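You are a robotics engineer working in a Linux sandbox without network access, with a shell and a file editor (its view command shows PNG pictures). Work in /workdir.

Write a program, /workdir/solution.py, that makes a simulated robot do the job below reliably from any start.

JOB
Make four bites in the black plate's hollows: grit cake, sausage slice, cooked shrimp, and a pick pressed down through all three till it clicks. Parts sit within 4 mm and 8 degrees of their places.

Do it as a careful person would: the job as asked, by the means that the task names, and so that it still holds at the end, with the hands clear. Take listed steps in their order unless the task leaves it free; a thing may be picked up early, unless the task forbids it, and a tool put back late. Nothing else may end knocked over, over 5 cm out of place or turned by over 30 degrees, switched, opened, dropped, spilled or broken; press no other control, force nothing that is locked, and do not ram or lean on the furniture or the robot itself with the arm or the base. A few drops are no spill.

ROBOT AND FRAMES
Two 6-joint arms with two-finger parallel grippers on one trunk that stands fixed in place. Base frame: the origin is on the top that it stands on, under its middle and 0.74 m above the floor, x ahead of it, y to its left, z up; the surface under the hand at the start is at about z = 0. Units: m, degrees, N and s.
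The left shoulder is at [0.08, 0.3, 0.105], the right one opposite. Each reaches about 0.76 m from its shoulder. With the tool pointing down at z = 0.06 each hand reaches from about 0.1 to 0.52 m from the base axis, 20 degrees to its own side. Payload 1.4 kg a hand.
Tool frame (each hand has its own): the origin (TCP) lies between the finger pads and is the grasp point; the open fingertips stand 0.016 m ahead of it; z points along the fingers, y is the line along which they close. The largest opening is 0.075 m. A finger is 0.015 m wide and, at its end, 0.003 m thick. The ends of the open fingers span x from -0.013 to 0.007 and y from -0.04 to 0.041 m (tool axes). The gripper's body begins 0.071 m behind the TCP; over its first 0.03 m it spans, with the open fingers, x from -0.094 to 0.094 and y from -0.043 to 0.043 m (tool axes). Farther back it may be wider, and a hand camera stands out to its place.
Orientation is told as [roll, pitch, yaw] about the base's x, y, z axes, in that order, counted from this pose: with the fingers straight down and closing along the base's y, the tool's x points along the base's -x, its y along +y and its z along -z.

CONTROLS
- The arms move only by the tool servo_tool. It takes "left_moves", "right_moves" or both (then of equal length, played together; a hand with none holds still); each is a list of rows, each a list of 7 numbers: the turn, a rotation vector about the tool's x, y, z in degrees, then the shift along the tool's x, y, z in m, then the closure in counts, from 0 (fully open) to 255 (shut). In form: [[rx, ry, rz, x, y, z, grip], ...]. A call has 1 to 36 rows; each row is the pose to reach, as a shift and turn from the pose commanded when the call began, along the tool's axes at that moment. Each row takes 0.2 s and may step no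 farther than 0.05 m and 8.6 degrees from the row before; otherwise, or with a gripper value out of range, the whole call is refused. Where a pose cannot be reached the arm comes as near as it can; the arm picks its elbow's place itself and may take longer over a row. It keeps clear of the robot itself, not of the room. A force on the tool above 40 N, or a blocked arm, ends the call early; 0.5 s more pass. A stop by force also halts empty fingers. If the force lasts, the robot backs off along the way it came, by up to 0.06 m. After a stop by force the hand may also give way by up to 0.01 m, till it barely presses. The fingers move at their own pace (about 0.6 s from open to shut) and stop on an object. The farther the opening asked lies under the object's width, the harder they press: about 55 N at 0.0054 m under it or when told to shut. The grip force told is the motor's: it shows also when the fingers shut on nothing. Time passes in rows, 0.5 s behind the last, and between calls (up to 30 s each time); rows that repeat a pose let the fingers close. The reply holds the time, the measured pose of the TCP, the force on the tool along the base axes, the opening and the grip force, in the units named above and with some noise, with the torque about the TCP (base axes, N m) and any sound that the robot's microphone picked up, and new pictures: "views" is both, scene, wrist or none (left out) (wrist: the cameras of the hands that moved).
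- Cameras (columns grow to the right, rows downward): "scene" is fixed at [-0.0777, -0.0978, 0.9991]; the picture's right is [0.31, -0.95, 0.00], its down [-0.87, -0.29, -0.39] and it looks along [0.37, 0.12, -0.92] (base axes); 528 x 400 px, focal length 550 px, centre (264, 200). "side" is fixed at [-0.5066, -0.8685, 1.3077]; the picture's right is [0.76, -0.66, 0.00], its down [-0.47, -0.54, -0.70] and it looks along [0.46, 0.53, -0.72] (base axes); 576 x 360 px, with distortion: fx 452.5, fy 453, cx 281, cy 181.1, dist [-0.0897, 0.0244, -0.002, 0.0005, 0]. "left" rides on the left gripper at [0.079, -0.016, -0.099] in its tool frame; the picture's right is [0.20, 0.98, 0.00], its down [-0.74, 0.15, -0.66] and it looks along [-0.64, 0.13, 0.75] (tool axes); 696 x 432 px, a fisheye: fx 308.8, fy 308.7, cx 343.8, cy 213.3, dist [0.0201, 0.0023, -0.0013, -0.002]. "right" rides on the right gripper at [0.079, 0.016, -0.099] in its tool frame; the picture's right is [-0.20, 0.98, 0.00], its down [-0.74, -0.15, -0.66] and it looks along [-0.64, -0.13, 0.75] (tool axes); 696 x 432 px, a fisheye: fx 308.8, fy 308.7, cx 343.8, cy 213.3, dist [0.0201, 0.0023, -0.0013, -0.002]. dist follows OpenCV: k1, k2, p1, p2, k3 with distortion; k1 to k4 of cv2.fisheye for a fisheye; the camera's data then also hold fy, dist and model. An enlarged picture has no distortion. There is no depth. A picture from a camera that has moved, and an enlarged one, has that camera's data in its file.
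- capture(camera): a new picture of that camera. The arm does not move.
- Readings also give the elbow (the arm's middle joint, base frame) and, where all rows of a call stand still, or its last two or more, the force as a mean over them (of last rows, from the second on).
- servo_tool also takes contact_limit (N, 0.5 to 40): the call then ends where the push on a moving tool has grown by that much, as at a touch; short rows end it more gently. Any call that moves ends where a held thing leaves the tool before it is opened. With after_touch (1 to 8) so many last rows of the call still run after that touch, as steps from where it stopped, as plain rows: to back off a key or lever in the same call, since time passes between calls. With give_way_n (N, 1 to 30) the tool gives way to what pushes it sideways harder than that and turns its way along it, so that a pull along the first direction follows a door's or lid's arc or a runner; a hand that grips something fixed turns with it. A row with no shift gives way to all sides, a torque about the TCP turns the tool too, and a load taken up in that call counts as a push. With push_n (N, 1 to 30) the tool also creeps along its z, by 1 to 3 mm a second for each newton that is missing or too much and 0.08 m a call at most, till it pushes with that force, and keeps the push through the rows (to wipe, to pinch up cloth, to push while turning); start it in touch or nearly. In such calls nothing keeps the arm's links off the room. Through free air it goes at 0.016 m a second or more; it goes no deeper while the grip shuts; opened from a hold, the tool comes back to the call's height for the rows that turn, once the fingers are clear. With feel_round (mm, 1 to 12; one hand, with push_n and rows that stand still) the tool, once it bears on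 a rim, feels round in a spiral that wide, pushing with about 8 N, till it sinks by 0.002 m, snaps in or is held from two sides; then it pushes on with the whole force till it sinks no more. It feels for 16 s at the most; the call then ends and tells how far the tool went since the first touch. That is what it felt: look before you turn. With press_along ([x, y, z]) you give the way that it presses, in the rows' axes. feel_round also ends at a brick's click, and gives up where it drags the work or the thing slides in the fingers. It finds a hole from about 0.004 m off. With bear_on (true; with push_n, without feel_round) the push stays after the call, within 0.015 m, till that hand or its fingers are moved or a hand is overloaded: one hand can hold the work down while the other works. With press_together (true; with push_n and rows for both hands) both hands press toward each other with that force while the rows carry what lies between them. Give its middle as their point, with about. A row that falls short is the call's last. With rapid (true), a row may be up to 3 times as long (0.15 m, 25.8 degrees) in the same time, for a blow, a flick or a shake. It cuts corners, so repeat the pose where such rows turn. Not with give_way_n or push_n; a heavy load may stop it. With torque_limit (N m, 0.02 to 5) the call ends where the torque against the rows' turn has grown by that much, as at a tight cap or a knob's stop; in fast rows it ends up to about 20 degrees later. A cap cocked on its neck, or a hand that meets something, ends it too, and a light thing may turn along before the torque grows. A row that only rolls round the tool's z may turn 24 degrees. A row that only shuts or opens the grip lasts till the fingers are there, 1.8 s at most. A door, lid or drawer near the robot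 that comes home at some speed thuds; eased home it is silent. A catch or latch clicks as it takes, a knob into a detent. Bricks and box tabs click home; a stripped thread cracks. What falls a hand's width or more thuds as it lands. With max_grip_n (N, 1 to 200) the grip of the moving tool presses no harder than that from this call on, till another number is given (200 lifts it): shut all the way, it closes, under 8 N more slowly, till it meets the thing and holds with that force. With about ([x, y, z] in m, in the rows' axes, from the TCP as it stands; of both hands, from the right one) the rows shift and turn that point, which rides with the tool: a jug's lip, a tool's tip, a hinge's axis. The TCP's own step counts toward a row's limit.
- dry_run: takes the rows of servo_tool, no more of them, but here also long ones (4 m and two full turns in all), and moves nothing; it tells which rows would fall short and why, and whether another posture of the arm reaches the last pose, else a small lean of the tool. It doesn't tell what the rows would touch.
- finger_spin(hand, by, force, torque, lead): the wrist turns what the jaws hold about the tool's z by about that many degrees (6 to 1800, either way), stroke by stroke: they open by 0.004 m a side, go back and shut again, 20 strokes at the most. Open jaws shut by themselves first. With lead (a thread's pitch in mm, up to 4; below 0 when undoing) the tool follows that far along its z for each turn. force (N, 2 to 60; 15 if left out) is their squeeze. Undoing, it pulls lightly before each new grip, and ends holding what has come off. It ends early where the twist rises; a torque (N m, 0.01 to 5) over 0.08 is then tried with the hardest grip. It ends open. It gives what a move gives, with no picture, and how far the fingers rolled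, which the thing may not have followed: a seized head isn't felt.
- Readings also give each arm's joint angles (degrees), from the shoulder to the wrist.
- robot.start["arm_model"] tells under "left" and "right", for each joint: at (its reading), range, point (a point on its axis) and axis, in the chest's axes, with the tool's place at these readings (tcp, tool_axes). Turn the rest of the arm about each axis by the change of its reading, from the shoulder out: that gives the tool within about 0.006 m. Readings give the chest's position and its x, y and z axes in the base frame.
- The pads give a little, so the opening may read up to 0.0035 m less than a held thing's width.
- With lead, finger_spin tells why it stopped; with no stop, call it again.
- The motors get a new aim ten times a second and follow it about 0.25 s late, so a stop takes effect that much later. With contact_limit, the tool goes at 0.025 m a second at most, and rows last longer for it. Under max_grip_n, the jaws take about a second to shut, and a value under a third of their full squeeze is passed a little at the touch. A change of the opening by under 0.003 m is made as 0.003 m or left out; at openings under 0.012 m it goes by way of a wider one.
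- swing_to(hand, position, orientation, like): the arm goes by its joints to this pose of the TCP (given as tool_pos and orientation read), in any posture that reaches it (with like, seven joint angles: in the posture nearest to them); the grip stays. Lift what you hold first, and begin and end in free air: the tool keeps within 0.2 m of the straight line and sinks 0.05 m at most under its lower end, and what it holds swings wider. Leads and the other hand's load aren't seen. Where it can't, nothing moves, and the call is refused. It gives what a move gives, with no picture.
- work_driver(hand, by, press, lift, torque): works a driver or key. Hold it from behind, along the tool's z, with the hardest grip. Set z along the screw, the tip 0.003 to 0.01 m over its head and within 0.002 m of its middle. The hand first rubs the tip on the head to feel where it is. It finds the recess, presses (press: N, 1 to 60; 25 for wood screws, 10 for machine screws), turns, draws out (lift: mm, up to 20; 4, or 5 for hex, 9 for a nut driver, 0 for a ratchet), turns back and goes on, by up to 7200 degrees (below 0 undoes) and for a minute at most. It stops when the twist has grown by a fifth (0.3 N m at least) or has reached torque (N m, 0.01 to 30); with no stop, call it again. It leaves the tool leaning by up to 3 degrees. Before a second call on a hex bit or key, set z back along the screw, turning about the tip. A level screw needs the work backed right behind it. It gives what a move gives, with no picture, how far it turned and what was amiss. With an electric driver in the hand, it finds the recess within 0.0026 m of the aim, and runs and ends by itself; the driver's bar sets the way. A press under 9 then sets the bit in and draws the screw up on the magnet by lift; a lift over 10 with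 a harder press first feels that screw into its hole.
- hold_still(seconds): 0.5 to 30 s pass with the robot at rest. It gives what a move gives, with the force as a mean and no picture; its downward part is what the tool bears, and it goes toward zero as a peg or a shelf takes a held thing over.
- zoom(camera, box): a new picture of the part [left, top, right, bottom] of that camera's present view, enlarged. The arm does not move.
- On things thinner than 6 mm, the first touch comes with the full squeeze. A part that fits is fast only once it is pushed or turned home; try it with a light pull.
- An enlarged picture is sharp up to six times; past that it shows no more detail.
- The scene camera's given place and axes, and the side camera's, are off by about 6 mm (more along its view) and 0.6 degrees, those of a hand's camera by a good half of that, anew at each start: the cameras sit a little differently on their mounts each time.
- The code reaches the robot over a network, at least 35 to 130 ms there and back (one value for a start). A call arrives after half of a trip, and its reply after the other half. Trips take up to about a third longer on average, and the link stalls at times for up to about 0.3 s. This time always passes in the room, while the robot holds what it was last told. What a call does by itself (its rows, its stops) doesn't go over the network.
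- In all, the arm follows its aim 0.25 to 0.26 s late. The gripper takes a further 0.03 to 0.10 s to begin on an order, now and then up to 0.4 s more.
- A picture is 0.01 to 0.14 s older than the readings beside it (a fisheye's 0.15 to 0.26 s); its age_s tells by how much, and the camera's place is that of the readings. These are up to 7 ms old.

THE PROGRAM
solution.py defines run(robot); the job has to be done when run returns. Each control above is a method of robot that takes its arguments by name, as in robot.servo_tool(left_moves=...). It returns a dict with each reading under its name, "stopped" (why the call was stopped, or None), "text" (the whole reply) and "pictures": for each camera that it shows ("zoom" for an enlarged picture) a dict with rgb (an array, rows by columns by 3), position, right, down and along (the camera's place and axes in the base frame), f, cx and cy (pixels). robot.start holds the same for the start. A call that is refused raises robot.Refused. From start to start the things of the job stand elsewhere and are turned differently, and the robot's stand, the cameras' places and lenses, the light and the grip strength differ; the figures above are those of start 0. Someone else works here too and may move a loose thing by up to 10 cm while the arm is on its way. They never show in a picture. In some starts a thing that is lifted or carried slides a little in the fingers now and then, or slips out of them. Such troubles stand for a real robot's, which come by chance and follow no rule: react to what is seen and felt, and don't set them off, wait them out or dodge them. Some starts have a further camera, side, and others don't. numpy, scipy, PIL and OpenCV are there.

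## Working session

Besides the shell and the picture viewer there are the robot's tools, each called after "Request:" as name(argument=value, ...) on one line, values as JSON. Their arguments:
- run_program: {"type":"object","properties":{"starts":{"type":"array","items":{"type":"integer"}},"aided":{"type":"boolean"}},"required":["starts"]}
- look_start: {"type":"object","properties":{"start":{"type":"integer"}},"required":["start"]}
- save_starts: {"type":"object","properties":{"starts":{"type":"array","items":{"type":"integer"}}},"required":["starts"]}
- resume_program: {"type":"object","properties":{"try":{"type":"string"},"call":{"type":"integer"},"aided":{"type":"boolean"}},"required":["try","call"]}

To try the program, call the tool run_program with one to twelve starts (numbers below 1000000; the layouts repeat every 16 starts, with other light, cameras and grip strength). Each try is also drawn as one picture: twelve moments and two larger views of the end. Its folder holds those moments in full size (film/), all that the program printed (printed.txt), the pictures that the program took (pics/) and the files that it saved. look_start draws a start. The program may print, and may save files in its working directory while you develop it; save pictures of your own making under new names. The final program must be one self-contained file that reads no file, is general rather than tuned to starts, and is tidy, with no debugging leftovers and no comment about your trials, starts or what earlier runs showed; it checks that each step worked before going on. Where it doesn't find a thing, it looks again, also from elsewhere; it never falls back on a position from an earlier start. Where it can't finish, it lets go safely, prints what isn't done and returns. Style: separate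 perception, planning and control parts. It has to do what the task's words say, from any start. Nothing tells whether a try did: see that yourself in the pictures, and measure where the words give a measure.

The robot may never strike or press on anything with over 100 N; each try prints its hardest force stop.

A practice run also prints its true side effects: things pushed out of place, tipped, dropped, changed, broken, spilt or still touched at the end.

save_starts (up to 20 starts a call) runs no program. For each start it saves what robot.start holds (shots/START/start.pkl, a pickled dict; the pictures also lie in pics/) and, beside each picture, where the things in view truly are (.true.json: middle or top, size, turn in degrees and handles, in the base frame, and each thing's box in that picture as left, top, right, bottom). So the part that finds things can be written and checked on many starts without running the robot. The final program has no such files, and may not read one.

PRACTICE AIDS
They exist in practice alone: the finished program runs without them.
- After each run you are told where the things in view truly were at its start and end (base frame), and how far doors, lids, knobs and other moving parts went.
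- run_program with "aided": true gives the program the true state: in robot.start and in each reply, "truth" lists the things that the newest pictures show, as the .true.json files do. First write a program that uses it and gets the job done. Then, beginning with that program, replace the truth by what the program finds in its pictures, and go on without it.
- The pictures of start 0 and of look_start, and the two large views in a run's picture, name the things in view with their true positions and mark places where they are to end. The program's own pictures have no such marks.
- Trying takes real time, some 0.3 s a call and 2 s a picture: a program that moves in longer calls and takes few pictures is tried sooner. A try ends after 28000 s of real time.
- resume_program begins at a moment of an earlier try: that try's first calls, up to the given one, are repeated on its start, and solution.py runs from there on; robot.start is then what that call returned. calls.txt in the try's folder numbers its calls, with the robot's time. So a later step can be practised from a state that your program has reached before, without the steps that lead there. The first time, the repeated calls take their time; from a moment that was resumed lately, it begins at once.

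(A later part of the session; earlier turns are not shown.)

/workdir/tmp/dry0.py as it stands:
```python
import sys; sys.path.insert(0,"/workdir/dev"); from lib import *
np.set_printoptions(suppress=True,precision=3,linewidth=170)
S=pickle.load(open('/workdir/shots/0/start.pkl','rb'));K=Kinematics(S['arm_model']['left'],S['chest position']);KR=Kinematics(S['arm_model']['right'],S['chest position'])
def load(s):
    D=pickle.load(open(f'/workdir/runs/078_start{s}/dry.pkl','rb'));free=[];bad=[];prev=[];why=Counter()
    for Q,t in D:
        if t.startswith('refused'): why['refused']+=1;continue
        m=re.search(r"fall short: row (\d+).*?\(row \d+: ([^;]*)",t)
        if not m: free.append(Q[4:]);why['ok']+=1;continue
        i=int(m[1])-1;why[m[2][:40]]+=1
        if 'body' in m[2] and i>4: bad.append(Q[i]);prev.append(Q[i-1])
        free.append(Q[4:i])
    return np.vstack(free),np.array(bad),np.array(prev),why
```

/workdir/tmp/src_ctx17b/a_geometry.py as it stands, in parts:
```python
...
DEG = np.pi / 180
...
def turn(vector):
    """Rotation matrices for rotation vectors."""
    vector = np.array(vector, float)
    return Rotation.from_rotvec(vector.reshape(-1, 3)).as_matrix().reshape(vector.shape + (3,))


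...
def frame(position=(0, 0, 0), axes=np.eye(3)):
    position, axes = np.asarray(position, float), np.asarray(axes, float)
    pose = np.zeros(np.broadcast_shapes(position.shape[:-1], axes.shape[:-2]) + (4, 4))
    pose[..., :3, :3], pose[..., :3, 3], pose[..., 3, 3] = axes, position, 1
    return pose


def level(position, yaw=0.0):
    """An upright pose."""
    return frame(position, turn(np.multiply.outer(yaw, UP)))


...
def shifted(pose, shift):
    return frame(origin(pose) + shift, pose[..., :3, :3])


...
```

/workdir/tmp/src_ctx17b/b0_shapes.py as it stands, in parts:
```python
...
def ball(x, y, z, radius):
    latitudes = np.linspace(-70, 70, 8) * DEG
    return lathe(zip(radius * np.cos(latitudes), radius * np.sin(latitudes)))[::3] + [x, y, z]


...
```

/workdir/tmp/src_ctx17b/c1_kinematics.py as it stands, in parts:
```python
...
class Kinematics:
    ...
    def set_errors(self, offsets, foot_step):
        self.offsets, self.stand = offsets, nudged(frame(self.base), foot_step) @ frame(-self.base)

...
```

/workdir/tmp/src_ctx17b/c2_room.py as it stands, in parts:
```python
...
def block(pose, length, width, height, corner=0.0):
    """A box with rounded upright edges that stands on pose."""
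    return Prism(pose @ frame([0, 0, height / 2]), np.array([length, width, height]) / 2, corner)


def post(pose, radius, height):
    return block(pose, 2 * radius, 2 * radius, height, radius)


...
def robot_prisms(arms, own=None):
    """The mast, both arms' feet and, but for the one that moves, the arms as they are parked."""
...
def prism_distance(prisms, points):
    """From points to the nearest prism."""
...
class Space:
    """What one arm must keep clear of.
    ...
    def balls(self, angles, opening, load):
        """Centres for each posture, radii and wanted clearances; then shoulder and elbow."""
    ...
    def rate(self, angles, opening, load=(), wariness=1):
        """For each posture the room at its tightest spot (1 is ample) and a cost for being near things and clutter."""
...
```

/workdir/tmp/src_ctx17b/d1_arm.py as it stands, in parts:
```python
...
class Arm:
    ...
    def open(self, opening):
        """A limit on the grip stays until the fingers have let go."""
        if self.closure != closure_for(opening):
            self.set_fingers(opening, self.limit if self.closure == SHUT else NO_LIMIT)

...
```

View /workdir/tmp/a.png

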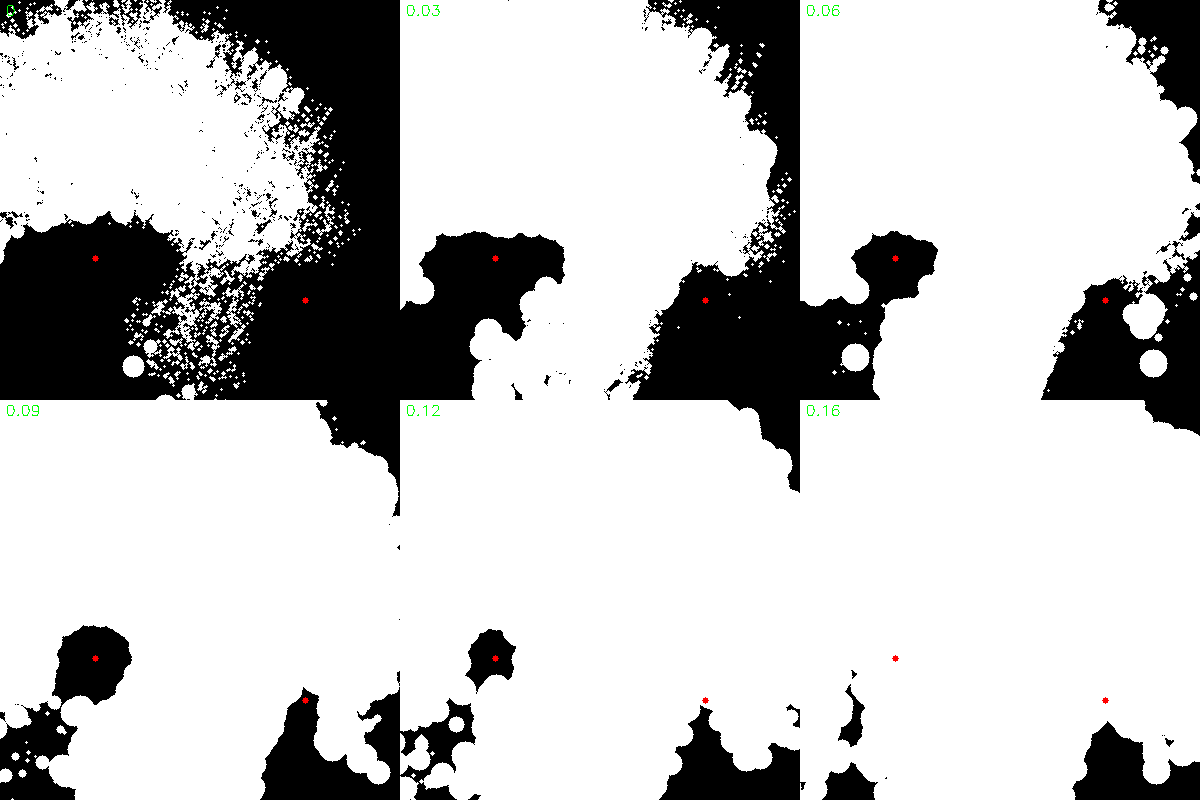

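```bash
cd /workdir && cat > tmp/dry3.py <<'E'
exec(open('/workdir/tmp/dry0.py').read())
from scipy.optimize import minimize
K.set_errors(np.zeros(6),np.zeros(6));KR.set_errors(np.zeros(6),np.zeros(6));K.true=lambda q:q
sp=Space(K,robot_prisms([KR,K],K),np.ones((1000,640),np.float32),[],0.2)
A=[load(s) for s in (91,80,66)];F,B,Pv=(np.vstack([a[i] for a in A]) for i in range(3))
fine=np.abs(B-Pv).max(1)<3*DEG;B=B[fine];Pv=Pv[fine]
rf=sp.rate(F[::3],0.064)[0];F=F[::3][rf<1.6][::2];F=np.vstack([Pv,F]);print(len(B),len(F))
def prep(Q):
    C,r,_,(sh,el)=sp.balls(Q,0.064,());return C,r,sh,el
PB,PF=prep(B),prep(F)
names='footL footW footH footx footM postR postH mastR0 mastH0 mastR mastlean upR'.split()
def dists(p,P):
    C,r,sh,el=P;foot=level(K.base)
    d=[prism_distance([block(shifted(foot,[p[3],0,0]),p[0],p[1],p[2])],C)-p[4],prism_distance([post(foot,p[5],p[6])],C),prism_distance([post(np.eye(4),p[7],p[8])],C),
       prism_distance([post(frame(axes=turn([0,-p[10],0])),p[9],0.8)],C)]
    up,fs=(el-sh)[:,None],C-sh[:,None];s=np.clip((fs*up).sum(-1)/(up**2).sum(-1),0,1)
    u=np.linalg.norm(fs-s[...,None]*up,axis=-1)-p[11];u[:,-4:]=1;d.append(u)
    return np.array(d)-r
def res(p):
    b=dists(p,PB).min((0,2));f=dists(p,PF).min((0,2))
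    return np.r_[np.maximum(b,0)*1.5,np.minimum(f,0),(p-p0)*0.1]/0.003
p0=np.array([.06,.172,.052,0,.01,.04,.11,.055,.05,.03,15*DEG,.037])
p=least_squares(res,p0,loss='soft_l1',x_scale=0.01,diff_step=None,max_nfev=30).x
print(dict(zip(names,p.round(4))))
db=dists(p,PB);df=dists(p,PF)
b=db.min((0,2));f=df.min((0,2));print('barred',np.percentile(b,[1,10,50,90,97,99,100])*1e3,'free',np.percentile(f,[0.1,1,5,10,50])*1e3)
w=db.min(2).argmin(0);ball=db.min(0).argmin(1)
for k in range(5):
    m=w==k;print(k,m.sum(),np.percentile(b[m],[10,50,90,99])*1e3 if m.any() else '',Counter((ball[m]%13 if 0 else ball[m]).tolist()).most_common(8))
for k in np.unique(ball):
    m=(ball==k)
    if m.sum()>15: print('ball',k,m.sum(),np.percentile(b[m],[10,50,90])*1e3,Counter(w[m].tolist()))
E
python tmp/dry3.py
```

```text
Traceback (most recent call last):
  File "/workdir/tmp/dry3.py", line 7, in <module>
    rf=sp.rate(F[::3],0.064)[0];F=F[::3][rf<1.6][::2];F=np.vstack([Pv,F]);print(len(B),len(F))
       ~~~~~~~^^^^^^^^^^^^^^
  File "c2_room", line 92, in rate
  File "b1_view", line 21, in sample
cv2.error: OpenCV(4.12.0) /io/opencv/modules/imgproc/src/imgwarp.cpp:1713: error: (-215:Assertion failed) dst.cols < SHRT_MAX && dst.rows < SHRT_MAX && src.cols < SHRT_MAX && src.rows < SHRT_MAX in function 'remap'
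```

```bash
cd /workdir && ls src dev tmp | head -150 && cat tmp/dry0.py && cat tmp/dry3.py
```

```text
dev:
build.sh
ed.py
exp2.py
exp3.py
exp_head.py
kin.py
lib.py
log.py
peek.py
show.py
t_dry.py
t_fallback.py
trace.py
u.py

src:
a2_things.py
a_geometry.py
b0_shapes.py
b1_view.py
b2_find.py
b3_fit.py
b4_calibrate.py
b5_measure.py
c1_kinematics.py
c2_room.py
c3_world.py
c4_moves.py
d1_arm.py
d2_job.py

tmp:
a.png
b.png
cal1.py
cal2.py
cal2_017_start0.pkl
cal2_017_start1.pkl
cal2_017_start7.pkl
cal2_018_start12.pkl
cal2_018_start15.pkl
cal2_018_start2.pkl
cal2_018_start4.pkl
cal3.py
cal4.py
cal5.py
cal_017_start0.pkl
cal_017_start0.png
cal_017_start1.pkl
cal_017_start1.png
cal_017_start7.pkl
cal_017_start7.png
cal_018_start12.pkl
cal_018_start12.png
cal_018_start15.pkl
cal_018_start15.png
cal_018_start2.pkl
cal_018_start2.png
cal_018_start4.pkl
cal_018_start4.png
calibs.pkl
card.py
card0.pkl
card1.pkl
card10.pkl
card11.pkl
card12.pkl
card13.pkl
card14.pkl
card15.pkl
card2.pkl
card3.pkl
card4.pkl
card5.pkl
card6.pkl
card7.pkl
card8.pkl
card9.pkl
contact.py
d2_job_old.py
dr.py
dry.py
dry0.py
dry1.py
dry2.py
dry3.py
e.py
e1.py
e17.py
e17b.py
e17c.py
edit1.py
edit2.py
edit3.py
ends.py
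ends2.py
ends3.py
exp_keep.py
exp_near.py
exp_press.py
exp_press2.py
fall1.py
fing.pkl
fing.py
fing2.py
fing3.py
fing4.py
fit1.pkl
fit1.py
fit2.py
grid.py
grips.py
grips2.py
grips3.py
gripx.py
held1.py
held2.py
jac.py
keep1.py
keep2.py
keep3.py
keep4.py
keep5.py
m0.png
m1.png
m2.png
m3.png
mont.py
mounts.py
near.py
near10.py
near11.py
near12.py
near13.py
near2.py
near3.py
near4.py
near5.py
near6.py
near7.py
near8.py
near9.py
o1.txt
o2.txt
ov.py
pk1.py
pk2.py
pk3.py
plan.py
import sys; sys.path.insert(0,"/workdir/dev"); from lib import *
np.set_printoptions(suppress=True,precision=3,linewidth=170)
S=pickle.load(open('/workdir/shots/0/start.pkl','rb'));K=Kinematics(S['arm_model']['left'],S['chest position']);KR=Kinematics(S['arm_model']['right'],S['chest position'])
def load(s):
    D=pickle.load(open(f'/workdir/runs/078_start{s}/dry.pkl','rb'));free=[];bad=[];prev=[];why=Counter()
    for Q,t in D:
        if t.startswith('refused'): why['refused']+=1;continue
        m=re.search(r"fall short: row (\d+).*?\(row \d+: ([^;]*)",t)
        if not m: free.append(Q[4:]);why['ok']+=1;continue
        i=int(m[1])-1;why[m[2][:40]]+=1
        if 'body' in m[2] and i>4: bad.append(Q[i]);prev.append(Q[i-1])
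        free.append(Q[4:i])
    return np.vstack(free),np.array(bad),np.array(prev),why
exec(open('/workdir/tmp/dry0.py').read())
from scipy.optimize import minimize
K.set_errors(np.zeros(6),np.zeros(6));KR.set_errors(np.zeros(6),np.zeros(6));K.true=lambda q:q
sp=Space(K,robot_prisms([KR,K],K),np.ones((1000,640),np.float32),[],0.2)
A=[load(s) for s in (91,80,66)];F,B,Pv=(np.vstack([a[i] for a in A]) for i in range(3))
fine=np.abs(B-Pv).max(1)<3*DEG;B=B[fine];Pv=Pv[fine]
rf=sp.rate(F[::3],0.064)[0];F=F[::3][rf<1.6][::2];F=np.vstack([Pv,F]);print(len(B),len(F))
def prep(Q):
    C,r,_,(sh,el)=sp.balls(Q,0.064,());return C,r,sh,el
PB,PF=prep(B),prep(F)
names='footL footW footH footx footM postR postH mastR0 mastH0 mastR mastlean upR'.split()
def dists(p,P):
    C,r,sh,el=P;foot=level(K.base)
    d=[prism_distance([block(shifted(foot,[p[3],0,0]),p[0],p[1],p[2])],C)-p[4],prism_distance([post(foot,p[5],p[6])],C),prism_distance([post(np.eye(4),p[7],p[8])],C),
       prism_distance([post(frame(axes=turn([0,-p[10],0])),p[9],0.8)],C)]
    up,fs=(el-sh)[:,None],C-sh[:,None];s=np.clip((fs*up).sum(-1)/(up**2).sum(-1),0,1)
    u=np.linalg.norm(fs-s[...,None]*up,axis=-1)-p[11];u[:,-4:]=1;d.append(u)
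    return np.array(d)-r
def res(p):
    b=dists(p,PB).min((0,2));f=dists(p,PF).min((0,2))
    return np.r_[np.maximum(b,0)*1.5,np.minimum(f,0),(p-p0)*0.1]/0.003
p0=np.array([.06,.172,.052,0,.01,.04,.11,.055,.05,.03,15*DEG,.037])
p=least_squares(res,p0,loss='soft_l1',x_scale=0.01,diff_step=None,max_nfev=30).x
print(dict(zip(names,p.round(4))))
db=dists(p,PB);df=dists(p,PF)
b=db.min((0,2));f=df.min((0,2));print('barred',np.percentile(b,[1,10,50,90,97,99,100])*1e3,'free',np.percentile(f,[0.1,1,5,10,50])*1e3)
w=db.min(2).argmin(0);ball=db.min(0).argmin(1)
for k in range(5):
    m=w==k;print(k,m.sum(),np.percentile(b[m],[10,50,90,99])*1e3 if m.any() else '',Counter((ball[m]%13 if 0 else ball[m]).tolist()).most_common(8))
for k in np.unique(ball):
    m=(ball==k)
    if m.sum()>15: print('ball',k,m.sum(),np.percentile(b[m],[10,50,90])*1e3,Counter(w[m].tolist()))
```

```bash
cd /workdir && cat src/c2_room.py && cat src/c1_kinematics.py
```

```text
Prism = namedtuple("Prism", "pose half corner")

# Balls that stand in for the left hand: x, y, z in tool axes, radius and wanted clearance.
# A finger's y counts from its pad.
FINGER_BALLS = np.array([
    [0.004, 0.002, 0.014, 0.002, 0.002], [-0.005, 0.002, 0.014, 0.002, 0.002], [0.003, 0.004, 0.003, 0.004, 0.008],
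    [-0.016, 0.004, 0.002, 0.004, 0.008], [0.0, 0.006, -0.018, 0.007, 0.015], [-0.03, 0.006, -0.02, 0.007, 0.015],
    [-0.005, 0.012, -0.04, 0.012, 0.02], [-0.028, 0.011, -0.04, 0.011, 0.02], [-0.05, 0.01, -0.04, 0.011, 0.02],
    [-0.01, 0.026, -0.065, 0.018, 0.025], [-0.044, 0.026, -0.065, 0.018, 0.025], [-0.078, 0.026, -0.065, 0.018, 0.025],
    [-0.078, 0.004, -0.064, 0.016, 0.025]])
BODY_BALLS = np.array([
    [-0.044, 0, -0.09, 0.048, 0.025], [-0.044, 0, -0.14, 0.035, 0.025], [-0.044, 0, -0.18, 0.04, 0.025],
    [0.015, 0, -0.115, 0.015, 0.025], [0.05, -0.005, -0.11, 0.016, 0.025], [0.088, -0.016, -0.108, 0.02, 0.025]])
CLUTTER_HEIGHT = 0.16
LEAST_ROOM = 0.2
JOINT_MARGIN = 3 * DEG


def block(pose, length, width, height, corner=0.0):
    """A box with rounded upright edges that stands on pose."""
    return Prism(pose @ frame([0, 0, height / 2]), np.array([length, width, height]) / 2, corner)


def post(pose, radius, height):
    return block(pose, 2 * radius, 2 * radius, height, radius)


def upright_distance(flat, upright):
    return np.hypot(np.maximum(flat, 0), np.maximum(upright, 0)) + np.minimum(np.maximum(flat, upright), 0)


def robot_prisms(arms, own=None):
    """The mast, both arms' feet and, but for the one that moves, the arms as they are parked."""
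    feet = [level(apply(arm.stand, arm.base) * [1, 1, 0]) for arm in arms]
    mast = level(np.mean([origin(foot) - arm.base for arm, foot in zip(arms, feet)], axis=0))
    leaning_back = mast @ frame(axes=turn([0, -15 * DEG, 0]))
    prisms = [post(mast, 0.055, 0.05), post(mast, 0.04, 0.11), post(leaning_back, 0.03, 0.8)]
    for arm, foot in zip(arms, feet):
        prisms += [block(foot, 0.06, 0.172, 0.052), post(foot, 0.04, 0.11)]
        if arm is not own:
            prisms += [post(shifted(foot, 0.05 * UP), 0.055, 0.1), post(shifted(foot, 0.15 * UP), 0.11, 0.3)]
    return prisms


def prism_distance(prisms, points):
    """From points to the nearest prism."""
    nearest = np.inf
    for pose, half, corner in prisms:
        beyond = abs(apply(inverse(pose), points)) - half
        flat = upright_distance(beyond[..., 0] + corner, beyond[..., 1] + corner) - corner
        nearest = np.minimum(nearest, upright_distance(flat, beyond[..., 2]))
    return nearest


class Space:
    """What one arm must keep clear of.

    clutter is a top view of the distance to things that are no part of the job; shunned are postures that went badly.
    """

    def __init__(self, kinematics, prisms, clutter, shunned, least_room):
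        self.kinematics, self.prisms, self.clutter = kinematics, prisms, clutter
        self.shunned, self.least_room = shunned, least_room

    def balls(self, angles, opening, load):
        """Centres for each posture, radii and wanted clearances; then shoulder and elbow."""
        tool, joints, outward = self.kinematics.chain(self.kinematics.true(angles))
        finger = FINGER_BALLS + [0, opening / 2, 0, 0, 0]
        body = BODY_BALLS * [1, np.sign(self.kinematics.base[1]), 1, 1, 1]
        hand = np.vstack([finger, finger * [1, -1, 1, 1, 1], body, *load])
        _, elbow, fore, wrist = joints
        arm = np.stack([wrist + 0.062 * outward, fore, *np.linspace(fore, elbow, 5)[1:]], -2)
        sizes = np.vstack([hand[:, 3:], np.tile([0.043, 0.025], (arm.shape[-2], 1))])
        centres = apply(self.kinematics.stand, np.concatenate([apply(tool, hand[:, :3]), arm], -2))
        return centres, sizes[:, 0], sizes[:, 1], apply(self.kinematics.stand, joints[:2])

    def rate(self, angles, opening, load=(), wariness=1):
        """For each posture the room at its tightest spot (1 is ample) and a cost for being near things and clutter."""
        room, cost = np.full(len(angles), -1.0), np.full(len(angles), np.inf)
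        within = self.kinematics.margin(angles) > JOINT_MARGIN
        if within.any():
            centres, radii, wanted, (shoulder, elbow) = self.balls(angles[within], opening, load)
            distance = np.minimum(prism_distance(self.prisms, centres), centres[..., 2])
            upper, from_shoulder = (elbow - shoulder)[:, None], centres[:, :-4] - shoulder[:, None]
            share = np.clip(np.sum(from_shoulder * upper, -1) / np.sum(upper ** 2, -1), 0, 1)
            to_upper_arm = np.linalg.norm(from_shoulder - share[..., None] * upper, axis=-1) - 0.037
            distance[:, :-4] = np.minimum(distance[:, :-4], to_upper_arm)
            room[within] = ((distance - radii) / wanted).min(-1)
            cost[within] = 4 * np.clip(1 - room[within], 0, None) ** 2
            aside = sample(self.clutter, TopView.cells(centres), 1.0)
            free = upright_distance(aside, centres[..., 2] - CLUTTER_HEIGHT) - radii
            cost[within] += wariness * np.clip((0.02 - free.min(-1)) / 0.05, 0, 2)
        return room, cost


def parked(kinematics):
    """The arm folded up high and turned to its own side."""
    return np.array([100 * np.sign(kinematics.base[1]), -20, 90, 70, 0, 0]) * DEG


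def lookout(kinematics, azimuth):
    """A posture from which the hand's camera looks down on the table; azimuth counts towards the arm's own side."""
    side = np.sign(kinematics.base[1])
    return np.array([azimuth * side, -20 * DEG, 95 * DEG, 95 * DEG, 0, 90 * DEG * side])


def raised(kinematics, angles, height):
    """A posture with the tool higher up, leaning outward as far as the joints ask."""
    tool = kinematics.tool(angles)
    _, across = kinematics.bearings(angles[0])
    steps = np.array([np.r_[height * UP, -lean * DEG * across] for lean in range(0, 60, 5)])
    postures = kinematics.solve(nudged(tool, steps))
    return postures[kinematics.margin(postures) > 2 * JOINT_MARGIN][:1]


def plan_route(space, start, goal, opening, load, barred_leg):
    """Postures that lead from start to goal by straight lines in the joints, or None.

    barred_leg tells the first leg of a route that the robot itself would not allow, if any.
    """
    kinematics = space.kinematics
    ends = np.array([start, goal])
    postures = [ends] + [raised(kinematics, end, height) for end in ends for height in (0.035, 0.07, 0.13)]
    postures += [[[azimuth, -15 * DEG, elbow * DEG, 70 * DEG, 0, roll]] for elbow in (85, 105)
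                 for azimuth, roll in (*ends[:, [0, 5]], ends[:, [0, 5]].mean(0))]
    postures = np.vstack(postures)
    least = min(LEAST_ROOM, space.rate(ends, opening, load)[0].clip(-0.9).min() - 0.05)
    costs = np.zeros((len(postures),) * 2)
    for first, second in itertools.combinations(range(len(postures)), 2):
        span = np.linalg.norm((postures[second] - postures[first]) * [1, 1, 1, 0.6, 0.5, 0.4])
        line = np.linspace(postures[first], postures[second], 4 + int(span / 0.06))[1:-1]
        room, cost = space.rate(line, opening, load, wariness=4)
        if room.min() > least:
            costs[first, second] = 0.1 + span + cost.max() + cost.mean()
        if second == 1 and room.min() > 1 and cost.max() == 0 and barred_leg(ends) is None:
            return ends
    for _ in range(20):
        _, before = dijkstra(costs, directed=False, indices=1, return_predecessors=True)
        if before[0] < 0:
            break
        route = [0]
        while route[-1] != 1:
            route.append(before[route[-1]])
        leg = barred_leg(postures[route])
        if leg is None:
            return postures[route]
        costs[tuple(sorted(route[leg:leg + 2]))] = 0
    return None


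# ======================================================================================== planning

HAND_WEIGHT = np.array([-0.03, 0, -0.1])  # where it acts, in tool axes
SAG = np.array([0, 1.6, -0.7, 6.5, 9.8, 0]) * DEG  # of each joint, for a metre of that weight's lever


class Kinematics:
    """One arm. Its angles are azimuth, shoulder, elbow, wrist pitch, wrist yaw and roll.

    forward and inverse go by the maker's model, as the readings do; tool and solve add the arm's own errors.
    """

    def __init__(self, model, chest):
        moving = np.ptp(model["range"], axis=1) > 0
        points = np.array(model["point"])[moving] + chest
        axes = np.array(model["axis"])[moving]
        tool = frame(np.add(model["tcp"], chest), turn(turn_vector(np.transpose(model["tool_axes"]))))
        wrist = points[5] + axes[5] * ((points[4] - points[5]) @ axes[5])
        self.base = points[0] * [1, 1, 0]
        self.shoulder = np.linalg.norm((points[1] - self.base)[:2]), points[1, 2]
        self.links = np.linalg.norm(np.diff([*points[1:4], wrist], axis=0), axis=1)
        self.hand = tool[:3, :3].T @ (origin(tool) - wrist)
        self.set_errors(USUAL_ERRORS[:6], USUAL_ERRORS[6:12])
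        angles = self.inverse(tool)
        signs = np.sign(np.sum(self.jacobian(angles)[3:].T * axes, axis=1))
        travel = (np.array(model["range"]).T - model["at"])[:, moving] * DEG
        self.low, self.high = np.sort(angles + signs * travel, axis=0)

    @staticmethod
    def bearings(azimuth):
        cos, sin = np.cos(azimuth), np.sin(azimuth)
        return np.stack([cos, sin, 0 * cos], -1), np.stack([-sin, cos, 0 * cos], -1)

    def chain(self, angles):
        """The tool's pose, the joints (shoulder, elbow, forearm's end, wrist) and the wrist's outward side."""
        out, across = self.bearings(angles[..., 0])
        joints = [self.base + self.shoulder[0] * out + self.shoulder[1] * UP]
        for index, length in enumerate(self.links):
            pitch = angles[..., 1:index + 2].sum(-1, keepdims=True)
            along = np.sin(pitch) * out + np.cos(pitch) * UP
            joints.append(joints[-1] + length * along)
        normal = np.cos(pitch) * out - np.sin(pitch) * UP
        yaw, roll = angles[..., 4:5], angles[..., 5:6]
        z = np.cos(yaw) * along + np.sin(yaw) * across
        x = np.cos(roll) * normal - np.sin(roll) * np.cross(z, normal)
        axes = np.stack([x, np.cross(z, x), z], -1)
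        return frame(joints[-1] + axes @ self.hand, axes), joints, -normal

    def forward(self, angles):
        return self.chain(angles)[0]

    def inverse(self, tool):
        """The angles for tool poses; NaN where the arm is too short."""
        x, y, z = (tool[..., :3, index] for index in range(3))
        wrist = origin(tool) - tool[..., :3, :3] @ self.hand - self.base
        azimuth = np.arctan2(wrist[..., 1], wrist[..., 0])
        out, across = self.bearings(azimuth)
        pitch = np.arctan2(np.sum(z * out, -1), z[..., 2]) % (2 * np.pi)
        upper, fore, last = self.links
        reach = np.sum(wrist * out, -1) - last * np.sin(pitch) - self.shoulder[0]
        rise = wrist[..., 2] - last * np.cos(pitch) - self.shoulder[1]
        cosine = (reach ** 2 + rise ** 2 - upper ** 2 - fore ** 2) / (2 * upper * fore)
        elbow = np.arccos(np.where(abs(cosine) < 1, cosine, np.nan))
        shoulder = np.arctan2(reach, rise) - np.arctan2(fore * np.sin(elbow), upper + fore * cosine)
        normal = np.cos(pitch)[..., None] * out - np.sin(pitch)[..., None] * UP
        return np.stack([azimuth, shoulder, elbow, pitch - shoulder - elbow, np.arcsin(np.sum(z * across, -1)),
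                         np.arctan2(np.sum(normal * y, -1), np.sum(normal * x, -1))], -1)

    def jacobian(self, angles):
        return difference(self.forward(angles + 1e-5 * np.eye(6)), self.forward(angles)).T / 1e-5

    def set_errors(self, offsets, foot_step):
        self.offsets, self.stand = offsets, nudged(frame(self.base), foot_step) @ frame(-self.base)

    def sag(self, angles):
        tool, joints, outward = self.chain(angles)
        weight, across = origin(tool @ frame(HAND_WEIGHT)), self.bearings(angles[..., 0])[1]
        axes = [across, across, across, outward]
        levers = [np.sum(np.cross(joint - weight, UP) * axis, -1) for joint, axis in zip(joints, axes)]
        return SAG * np.stack([0 * levers[0], *levers, 0 * levers[0]], -1)

    def true(self, read):
        return read + self.offsets + self.sag(read)

    def tool(self, read):
        """Where the tool truly is at these readings."""
        return self.stand @ self.forward(self.true(read))

    def solve(self, tool):
        """The readings at which the tool is truly at this pose."""
        read = self.inverse(inverse(self.stand) @ tool) - self.offsets
        return read - self.sag(read)

    def margin(self, angles):
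        """How far the nearest joint is from its end; negative out of reach."""
        return np.nan_to_num(np.minimum(angles - self.low, self.high - angles).min(-1), nan=-1.0)
```

```bash
cd /workdir && cat src/c3_world.py src/c4_moves.py
```

```text
class World:
    """What is known of the table, in the scene camera's reckoning. The parts of a bite lie in its hollow's frame."""

    def __init__(self, arms):
        self.arms = arms
        self.plate, self.card, self.clutter = None, None, None
        self.loose, self.stands, self.spots = [], [], []
        self.bites = [[] for _ in HOLLOWS]
        self.shunned = {arm: [] for arm in arms}
        self.retakes = Counter()
        self.least_room = LEAST_ROOM

    def site(self, hollow):
        return self.plate @ frame(HOLLOWS[hollow])

    def stack(self, hollow):
        return [Part(part.kind, self.site(hollow) @ part.pose) for part in self.bites[hollow]]

    def placed(self):
        return [part for hollow in range(len(HOLLOWS)) for part in self.stack(hollow)]

    def lacking(self, kind):
        return [hollow for hollow, bite in enumerate(self.bites) if len(bite) <= KINDS.index(kind)]

    def short_of(self, kind):
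        return sum(part.kind is kind for part in self.loose) < len(self.lacking(kind))

    def next_step(self):
        """The kind of part that the card asks for next and the hollows that it may go to; None when all is done."""
        for kind, hollows in STEPS:
            waiting = [hollow for hollow in self.lacking(kind) if hollow in hollows]
            if waiting:
                return kind, waiting
        return None

    def beyond_plate(self, points):
        local = apply(inverse(self.plate), points)
        return rounded_box(local[..., 0], local[..., 1], *PLATE_SIZE[:2] / 2, PLATE_CORNER)

    def on_plate(self, part):
        return self.beyond_plate(origin(part.pose)) < 0.7 * part.kind.radius

    def ground(self, points, kind):
        """The height of what a part of this kind would lie on at these points; minus infinity for the table."""
        spots = frame(points)
        in_hollow = np.min([apart(spots, self.site(hollow)) for hollow in range(len(HOLLOWS))], axis=0) < HOLLOW_RADIUS
        plate_top = origin(self.plate)[2] + np.where(in_hollow, CAKE.seat, PLATE_SIZE[2])
        heights = np.where(self.beyond_plate(points) < 0, plate_top, -np.inf)
        for part in self.placed() + self.loose:
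            if KINDS.index(part.kind) < KINDS.index(kind):
                over = apart(spots, part.pose) < part.kind.radius
                heights[over] = np.maximum(heights[over], origin(part.pose)[2] + part.kind.height)
        return heights

    def laid(self, part, eye):
        """The pose of a part that was seen from eye, moved along that line of sight until it lies on something."""
        kind, top = part.kind, apply(part.pose, part.kind.height * UP)
        underside = np.vstack([ring(share * kind.radius, 0, 24) for share in (0.3, 0.6, 0.92)])

        def at(height, slope=(0, 0)):
            place = top + (top - eye) * (height + kind.height - top[2]) / (top - eye)[2]
            return frame(place, turn([slope[1], -slope[0], 0])) @ level(-kind.height * UP, heading(part.pose))

        for height in np.arange(0.045, 0.002, -0.001):
            ground = self.ground(origin(at(height)) + underside, kind)
            if ground.max() >= height:
                bounds = [(-0.7, 0.7), (-0.7, 0.7), (0, None)]
                *slope, middle = linprog(UP, -(underside + UP), -ground.clip(0), bounds=bounds).x
                if middle >= height:
                    return at(min(middle, height + 0.001), slope)
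        return at(np.clip(origin(part.pose)[2], -0.001, TRAY_FLOOR + 0.001))

    def strays(self):
        """The loose parts on the plate, topmost first."""
        return sorted(filter(self.on_plate, self.loose), key=lambda part: -origin(part.pose)[2])

    def move_plate(self, pose):
        for part in self.strays():
            part.pose = pose @ inverse(self.plate) @ part.pose
        self.plate = pose

    def accept(self, part, hollow):
        """A loose part that sits well becomes the top of that bite. Tells whether it did."""
        if not self.sits_well(part, hollow):
            return False
        self.loose.remove(part)
        self.bites[hollow].append(Part(part.kind, inverse(self.site(hollow)) @ part.pose))
        return True

    def sits_well(self, part, hollow):
        """Whether a part lies safely within the job's limits, and so that a pick will pass. Each retake eases this."""
        goal, more = self.goal(part.kind, hollow), min(self.retakes[part.kind, hollow], 3)
        if part.kind in (CAKE, PICK):
            return apart(part.pose, goal) < 0.0027 + 0.0004 * more
        turned = abs(wrap(heading(part.pose) - heading(goal))) * (part.kind is SHRIMP)
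        return (apart(part.pose, goal) < 0.002 + 0.0005 * more and turned < (5 + 0.7 * more) * DEG
                and apart(part.pose, self.site(hollow)) < 0.0032 + 0.0002 * more)

    def goal(self, kind, hollow):
        """A cake goes to the hollow's middle, every other part over the holes beneath it."""
        holes = [origin(part.pose) for part in self.bites[hollow][:2]] or [UP]
        return self.site(hollow) @ level([*np.mean(holes, axis=0)[:2], kind.seat], SHRIMP_TURN)

    def prisms(self, but=None, slack=0.003):
        """All things on the table but one, those that are less well known taken as wider by slack."""
        card = self.card @ frame(axes=turn([0, CARD_LEAN, 0])) @ frame([0.1, 0, 0])
        prisms = [block(card, 0.2 + 2 * slack, CARD_WIDTH + 2 * slack, CARD_LENGTH),
                  block(self.card @ frame([WALL_BEHIND_CARD + 0.5, 0, 0]), 1, 3, 1),
                  block(self.plate, *PLATE_SIZE, PLATE_CORNER), *self.stands]
        prisms += [post(part.pose, part.kind.radius + slack, part.kind.height)
                   for part in self.loose if part is not but]
        return prisms + [post(part.pose, part.kind.radius, part.kind.height) for part in self.placed()]

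    def in_sight(self, part, eye):
        """Whether nothing of the parked robot stands between eye and a part."""
        return prism_distance(robot_prisms(self.arms), np.linspace(origin(part.pose), eye, 50)).min() > 0.04

    def behind_card(self, part, eye):
        """Whether the line of sight meets the recipe card, whose drawings look like parts."""
        return prism_distance(self.prisms(slack=0)[:1], np.linspace(origin(part.pose), eye, 50)).min() < 0

    def space(self, kinematics, but=None, slack=0.003):
        prisms = self.prisms(but, slack) + robot_prisms(self.arms, kinematics)
        return Space(kinematics, prisms, self.clutter, self.shunned[kinematics], self.least_room)

    def map_table(self, tops):
        """Notes the holder and tray, the clutter and the free spots from top views, the newest first."""
        bare = tops[0].bare()
        self.stands = [stand for stand in self.stands
                       if not sample(np.uint8(bare), TopView.cells(origin(stand.pose)[None]), 0)]
        for part in self.loose:
            foot = level(origin(part.pose) * [1, 1, 0])
            is_new = all(apart(foot, stand.pose) > 0.01 for stand in self.stands)
            if is_new and part.kind in STANDS and not self.on_plate(part):
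                self.stands.append(post(foot, *STANDS[part.kind]))
        distance = prism_distance(self.prisms() + robot_prisms(self.arms), tops[0].points)
        ever_bare, ever_seen = np.any([(top.bare(), top.seen) for top in tops], axis=0)
        clear = np.uint8((distance < 0.045) | ever_bare | ~ever_seen)
        outside, inside = (cv2.distanceTransform(mask, cv2.DIST_L2, 5) for mask in (clear, 1 - clear))
        self.clutter = np.minimum(outside - inside, 1000) * TopView.STEP
        free = np.minimum(cv2.distanceTransform(np.uint8(bare), cv2.DIST_L2, 5) * TopView.STEP, distance)
        between_arms = (abs(tops[0].points[..., 1]) < 0.3) & (abs(tops[0].points[..., 0] - 0.25) < 0.2)
        self.spots = [origin(pose) for pose, _ in tops[0].peaks([free * between_arms], 0.04, 0.07)]


# The hand leans about the line along which it closes; in tight spots that line is canted a little as well.
LEANS, CANTS = DEG * np.transpose([(lean, 0) for lean in (-41, -35, -28, -20, -10, 0, 7, 15, 22, 29, 35, 40, 44, 48)]
                                  + [(lean, cant) for lean in (-35, 39, 44) for cant in (-6, 6)])
SPINS = np.arange(0, 360, 5) * DEG
SHRIMP_PINCH = 65 * DEG  # the line along which it is closed on best
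PLAY_TO_TAKE, PLAY_TO_LEAVE = 0.0145, 0.01  # of the open fingers
MOST_DROP = 0.0025  # how high over its place a part may be let go
NO_WAY = 100.0

# An arm takes a part with the tool at grip, in the part's frame; it goes to a hollow, or first to a spot on the table.
Move = namedtuple("Move", "cost arm part grip hollow spot")


@functools.cache
def grips(kind):
    """The tool's poses on a part, for each lean and spin."""
    leaning = turn(np.outer(CANTS, [1, 0, 0])) @ turn(np.outer(-LEANS, [0, 1, 0]))
    axes = turn(np.outer(SPINS, UP)) @ leaning[:, None] @ FINGERS_DOWN
    lowest = (axes @ (FINGER * [1, 0, 1] - PAD_POINT).T)[..., 2, :].min(-1) - abs(CANTS[:, None]) * kind.width / 4
    pads = np.multiply.outer(kind.clearance - lowest, UP) + SHRIMP_MIDDLE * (kind is SHRIMP)
    return frame(pads - axes @ PAD_POINT, axes)


@functools.cache
def grip_costs(kind):
    costs = ((LEANS[:, None] - kind.lean) / (30 * DEG)) ** 2 + (CANTS[:, None] / (4 * DEG)) ** 2 + 0 * SPINS
    if kind is PICK:
        costs[(CANTS != 0) | (LEANS > 36 * DEG)] = np.inf
    if kind is SHRIMP:
        askew = abs(wrap(2 * (SPINS + 90 * DEG - SHRIMP_PINCH))) / 2
        costs += np.where(askew < 26 * DEG, (askew / (25 * DEG)) ** 2, np.inf)
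    return costs


def hover(tool, kind):
    """Above this pose of the tool, so far on that the camera sees past a held part. A steep hand stays back."""
    ahead = unit(np.cross(tool[..., :3, 1], UP))
    lean = np.sum(ahead * tool[..., :3, 2], -1, keepdims=True)
    height = kind.lift - np.interp(lean, [0.5, 1], [0, 0.03])
    return shifted(tool, height * UP + np.interp(lean, [-1, 0.2, 0.5, 1], [0.072, 0, 0, -0.08]) * ahead)


def posture_costs(space, tools, kind, play, leeway=0.0):
    """What it costs to have the hand at these poses and above them: nearness to things and to the arm's limits."""
    total = 0
    for poses, leeway in ((tools, leeway), (hover(tools, kind), 2 * DEG)):
        angles = space.kinematics.solve(poses).reshape(-1, 6)
        room, cost = space.rate(angles, kind.width + play)
        ease = np.minimum(space.kinematics.margin(angles) + leeway, 0.6 * np.nan_to_num(angles[:, 2] - 5 * DEG))
        cost += np.clip(1 - ease / (15 * DEG), 0, None) ** 2 + 0.5 * angles[:, 4] ** 2 + 0.02 * angles[:, 5] ** 2
        for other in space.shunned:
            nearness = np.sum((angles - other) ** 2, 1)
            cost += 1 / (1 + nearness / (15 * DEG) ** 2) + 3 * np.exp(-nearness / (7 * DEG) ** 2)
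        total = total + np.where((room > space.least_room) & (ease > 5 * DEG), cost, np.inf)
    return total.reshape(tools.shape[:-2])


def best_grip(kind, taking, leaving):
    """The cheapest grip that serves at both ends, and its cost. A round part may be left at any spin."""
    costs = grip_costs(kind) + taking + (leaving if kind is SHRIMP else leaving.min(1, keepdims=True))
    return min(costs.min(), NO_WAY), grips(kind)[np.unravel_index(costs.argmin(), costs.shape)]


def choose_move(world, arms, parts, lacking, hollows, busy):
    """The next of these parts for one of these hollows, chosen so that all the lacking ones can be served."""
    kind, strays = parts[0].kind, [part for part in parts if world.on_plate(part)]
    moves = {}
    for arm in arms:
        space = world.space(arm.kinematics, *strays[:1])
        leaving = [posture_costs(space, world.goal(kind, hollow) @ grips(kind), kind, PLAY_TO_LEAVE)
                   for hollow in lacking]
        for row, part in enumerate(parts):
            taking = posture_costs(world.space(arm.kinematics, part), part.pose @ grips(kind), kind, PLAY_TO_TAKE)
            for column, hollow in enumerate(lacking):
                cost, grip = best_grip(kind, taking, leaving[column])
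                if (row, column) not in moves or cost < moves[row, column].cost:
                    moves[row, column] = Move(cost, arm, part, grip, hollow, None)
    costs = np.array([moves[pair].cost for pair in sorted(moves)]).reshape(len(parts), len(lacking))
    paired = [moves[pair] for pair in zip(*linear_sum_assignment(costs))]
    return min((move for move in paired if move.hollow in hollows), default=None,
               key=lambda move: move.cost + (move.arm is not busy))


def choose_relay(world, arms, part, hollow):
    """The best move to a free spot from which the part can go on to its hollow."""
    kind, best = part.kind, Move(NO_WAY, None, part, None, None, None)
    spaces = [world.space(arm.kinematics, part) for arm in arms]

    def tables(pose, play):
        return [posture_costs(space, pose @ grips(kind), kind, play) for space in spaces]

    taking, leaving = tables(part.pose, PLAY_TO_TAKE), tables(world.goal(kind, hollow), PLAY_TO_LEAVE)
    for spot in world.spots * (kind is not PICK) + [origin(part.pose)] * (not world.on_plate(part)):
        between = tables(level(spot), PLAY_TO_TAKE)
        for steps in range(0, len(SPINS), 4 if kind is SHRIMP else len(SPINS)):
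            turned = np.roll(between, -steps, axis=2)
            onward = min(best_grip(kind, *ends)[0] for ends in zip(turned, leaving))
            for arm, *ends in zip(arms, taking, turned):
                cost, grip = best_grip(kind, *ends)
                if cost + onward < best.cost:
                    best = Move(cost + onward, arm, part, grip, None, level(spot, SPINS[steps]))
    return best


def choose_release(space, kind, goal, in_hand):
    """The spin of the goal that suits the arm best, if the part is round, and its cost."""
    spins = level([0, 0, 0], SPINS[:1] if kind is SHRIMP else SPINS)
    costs = posture_costs(space, shifted(goal, MOST_DROP * UP) @ spins @ inverse(in_hand), kind, PLAY_TO_LEAVE, 2 * DEG)
    return spins[costs.argmin()], costs.min()


def load_balls(kind, in_hand):
    """Balls that stand in for a held part."""
    radius = min(kind.radius, kind.height / 2)
    heights = np.linspace(radius, kind.height - radius, int(np.ceil(kind.height / radius / 2)))
    centres = np.unique(np.vstack([ring(kind.radius - radius, height, 8) for height in heights]), axis=0)
    return [[*centre, radius, 0.012] for centre in apply(in_hand, centres)]


def calibration_postures(space, plate, count=7):
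    """Postures, as unlike each other as may be, from which the hand's camera sees much of the plate."""
    kinematics, chance = space.kinematics, np.random.default_rng(0)
    along, distance, lean, side, spin = chance.uniform(
        [-0.12, 0.08, -10 * DEG, -20 * DEG, -90 * DEG], [0.12, 0.16, 30 * DEG, 20 * DEG, 90 * DEG], (400, 5)).T
    points = apply(plate, np.outer(along, [1, 0, 0]) + PLATE_SIZE[2] * UP)
    azimuth = np.arctan2(*(points - kinematics.base).T[1::-1])
    leaning = Rotation.from_euler("ZYX", np.column_stack([azimuth, -lean, side])).as_matrix()
    axes = leaning @ turn(np.outer(spin, UP)) @ FINGERS_DOWN
    postures = kinematics.solve(frame(points - distance[:, None] * axes[:, :, 2], axes))
    postures = postures[(space.rate(postures, FULL_OPENING)[0] > 1) & (postures[:, 2] > 25 * DEG)]
    if len(postures) < count:
        return postures
    scaled = postures / postures.std(0)
    chosen = [np.linalg.norm(scaled - scaled.mean(0), axis=1).argmin()]
    while len(chosen) < count:
        chosen.append(np.linalg.norm(scaled[:, None] - scaled[chosen], axis=2).min(1).argmax())
    return postures[sorted(chosen, key=lambda index: postures[index, 5])]
```

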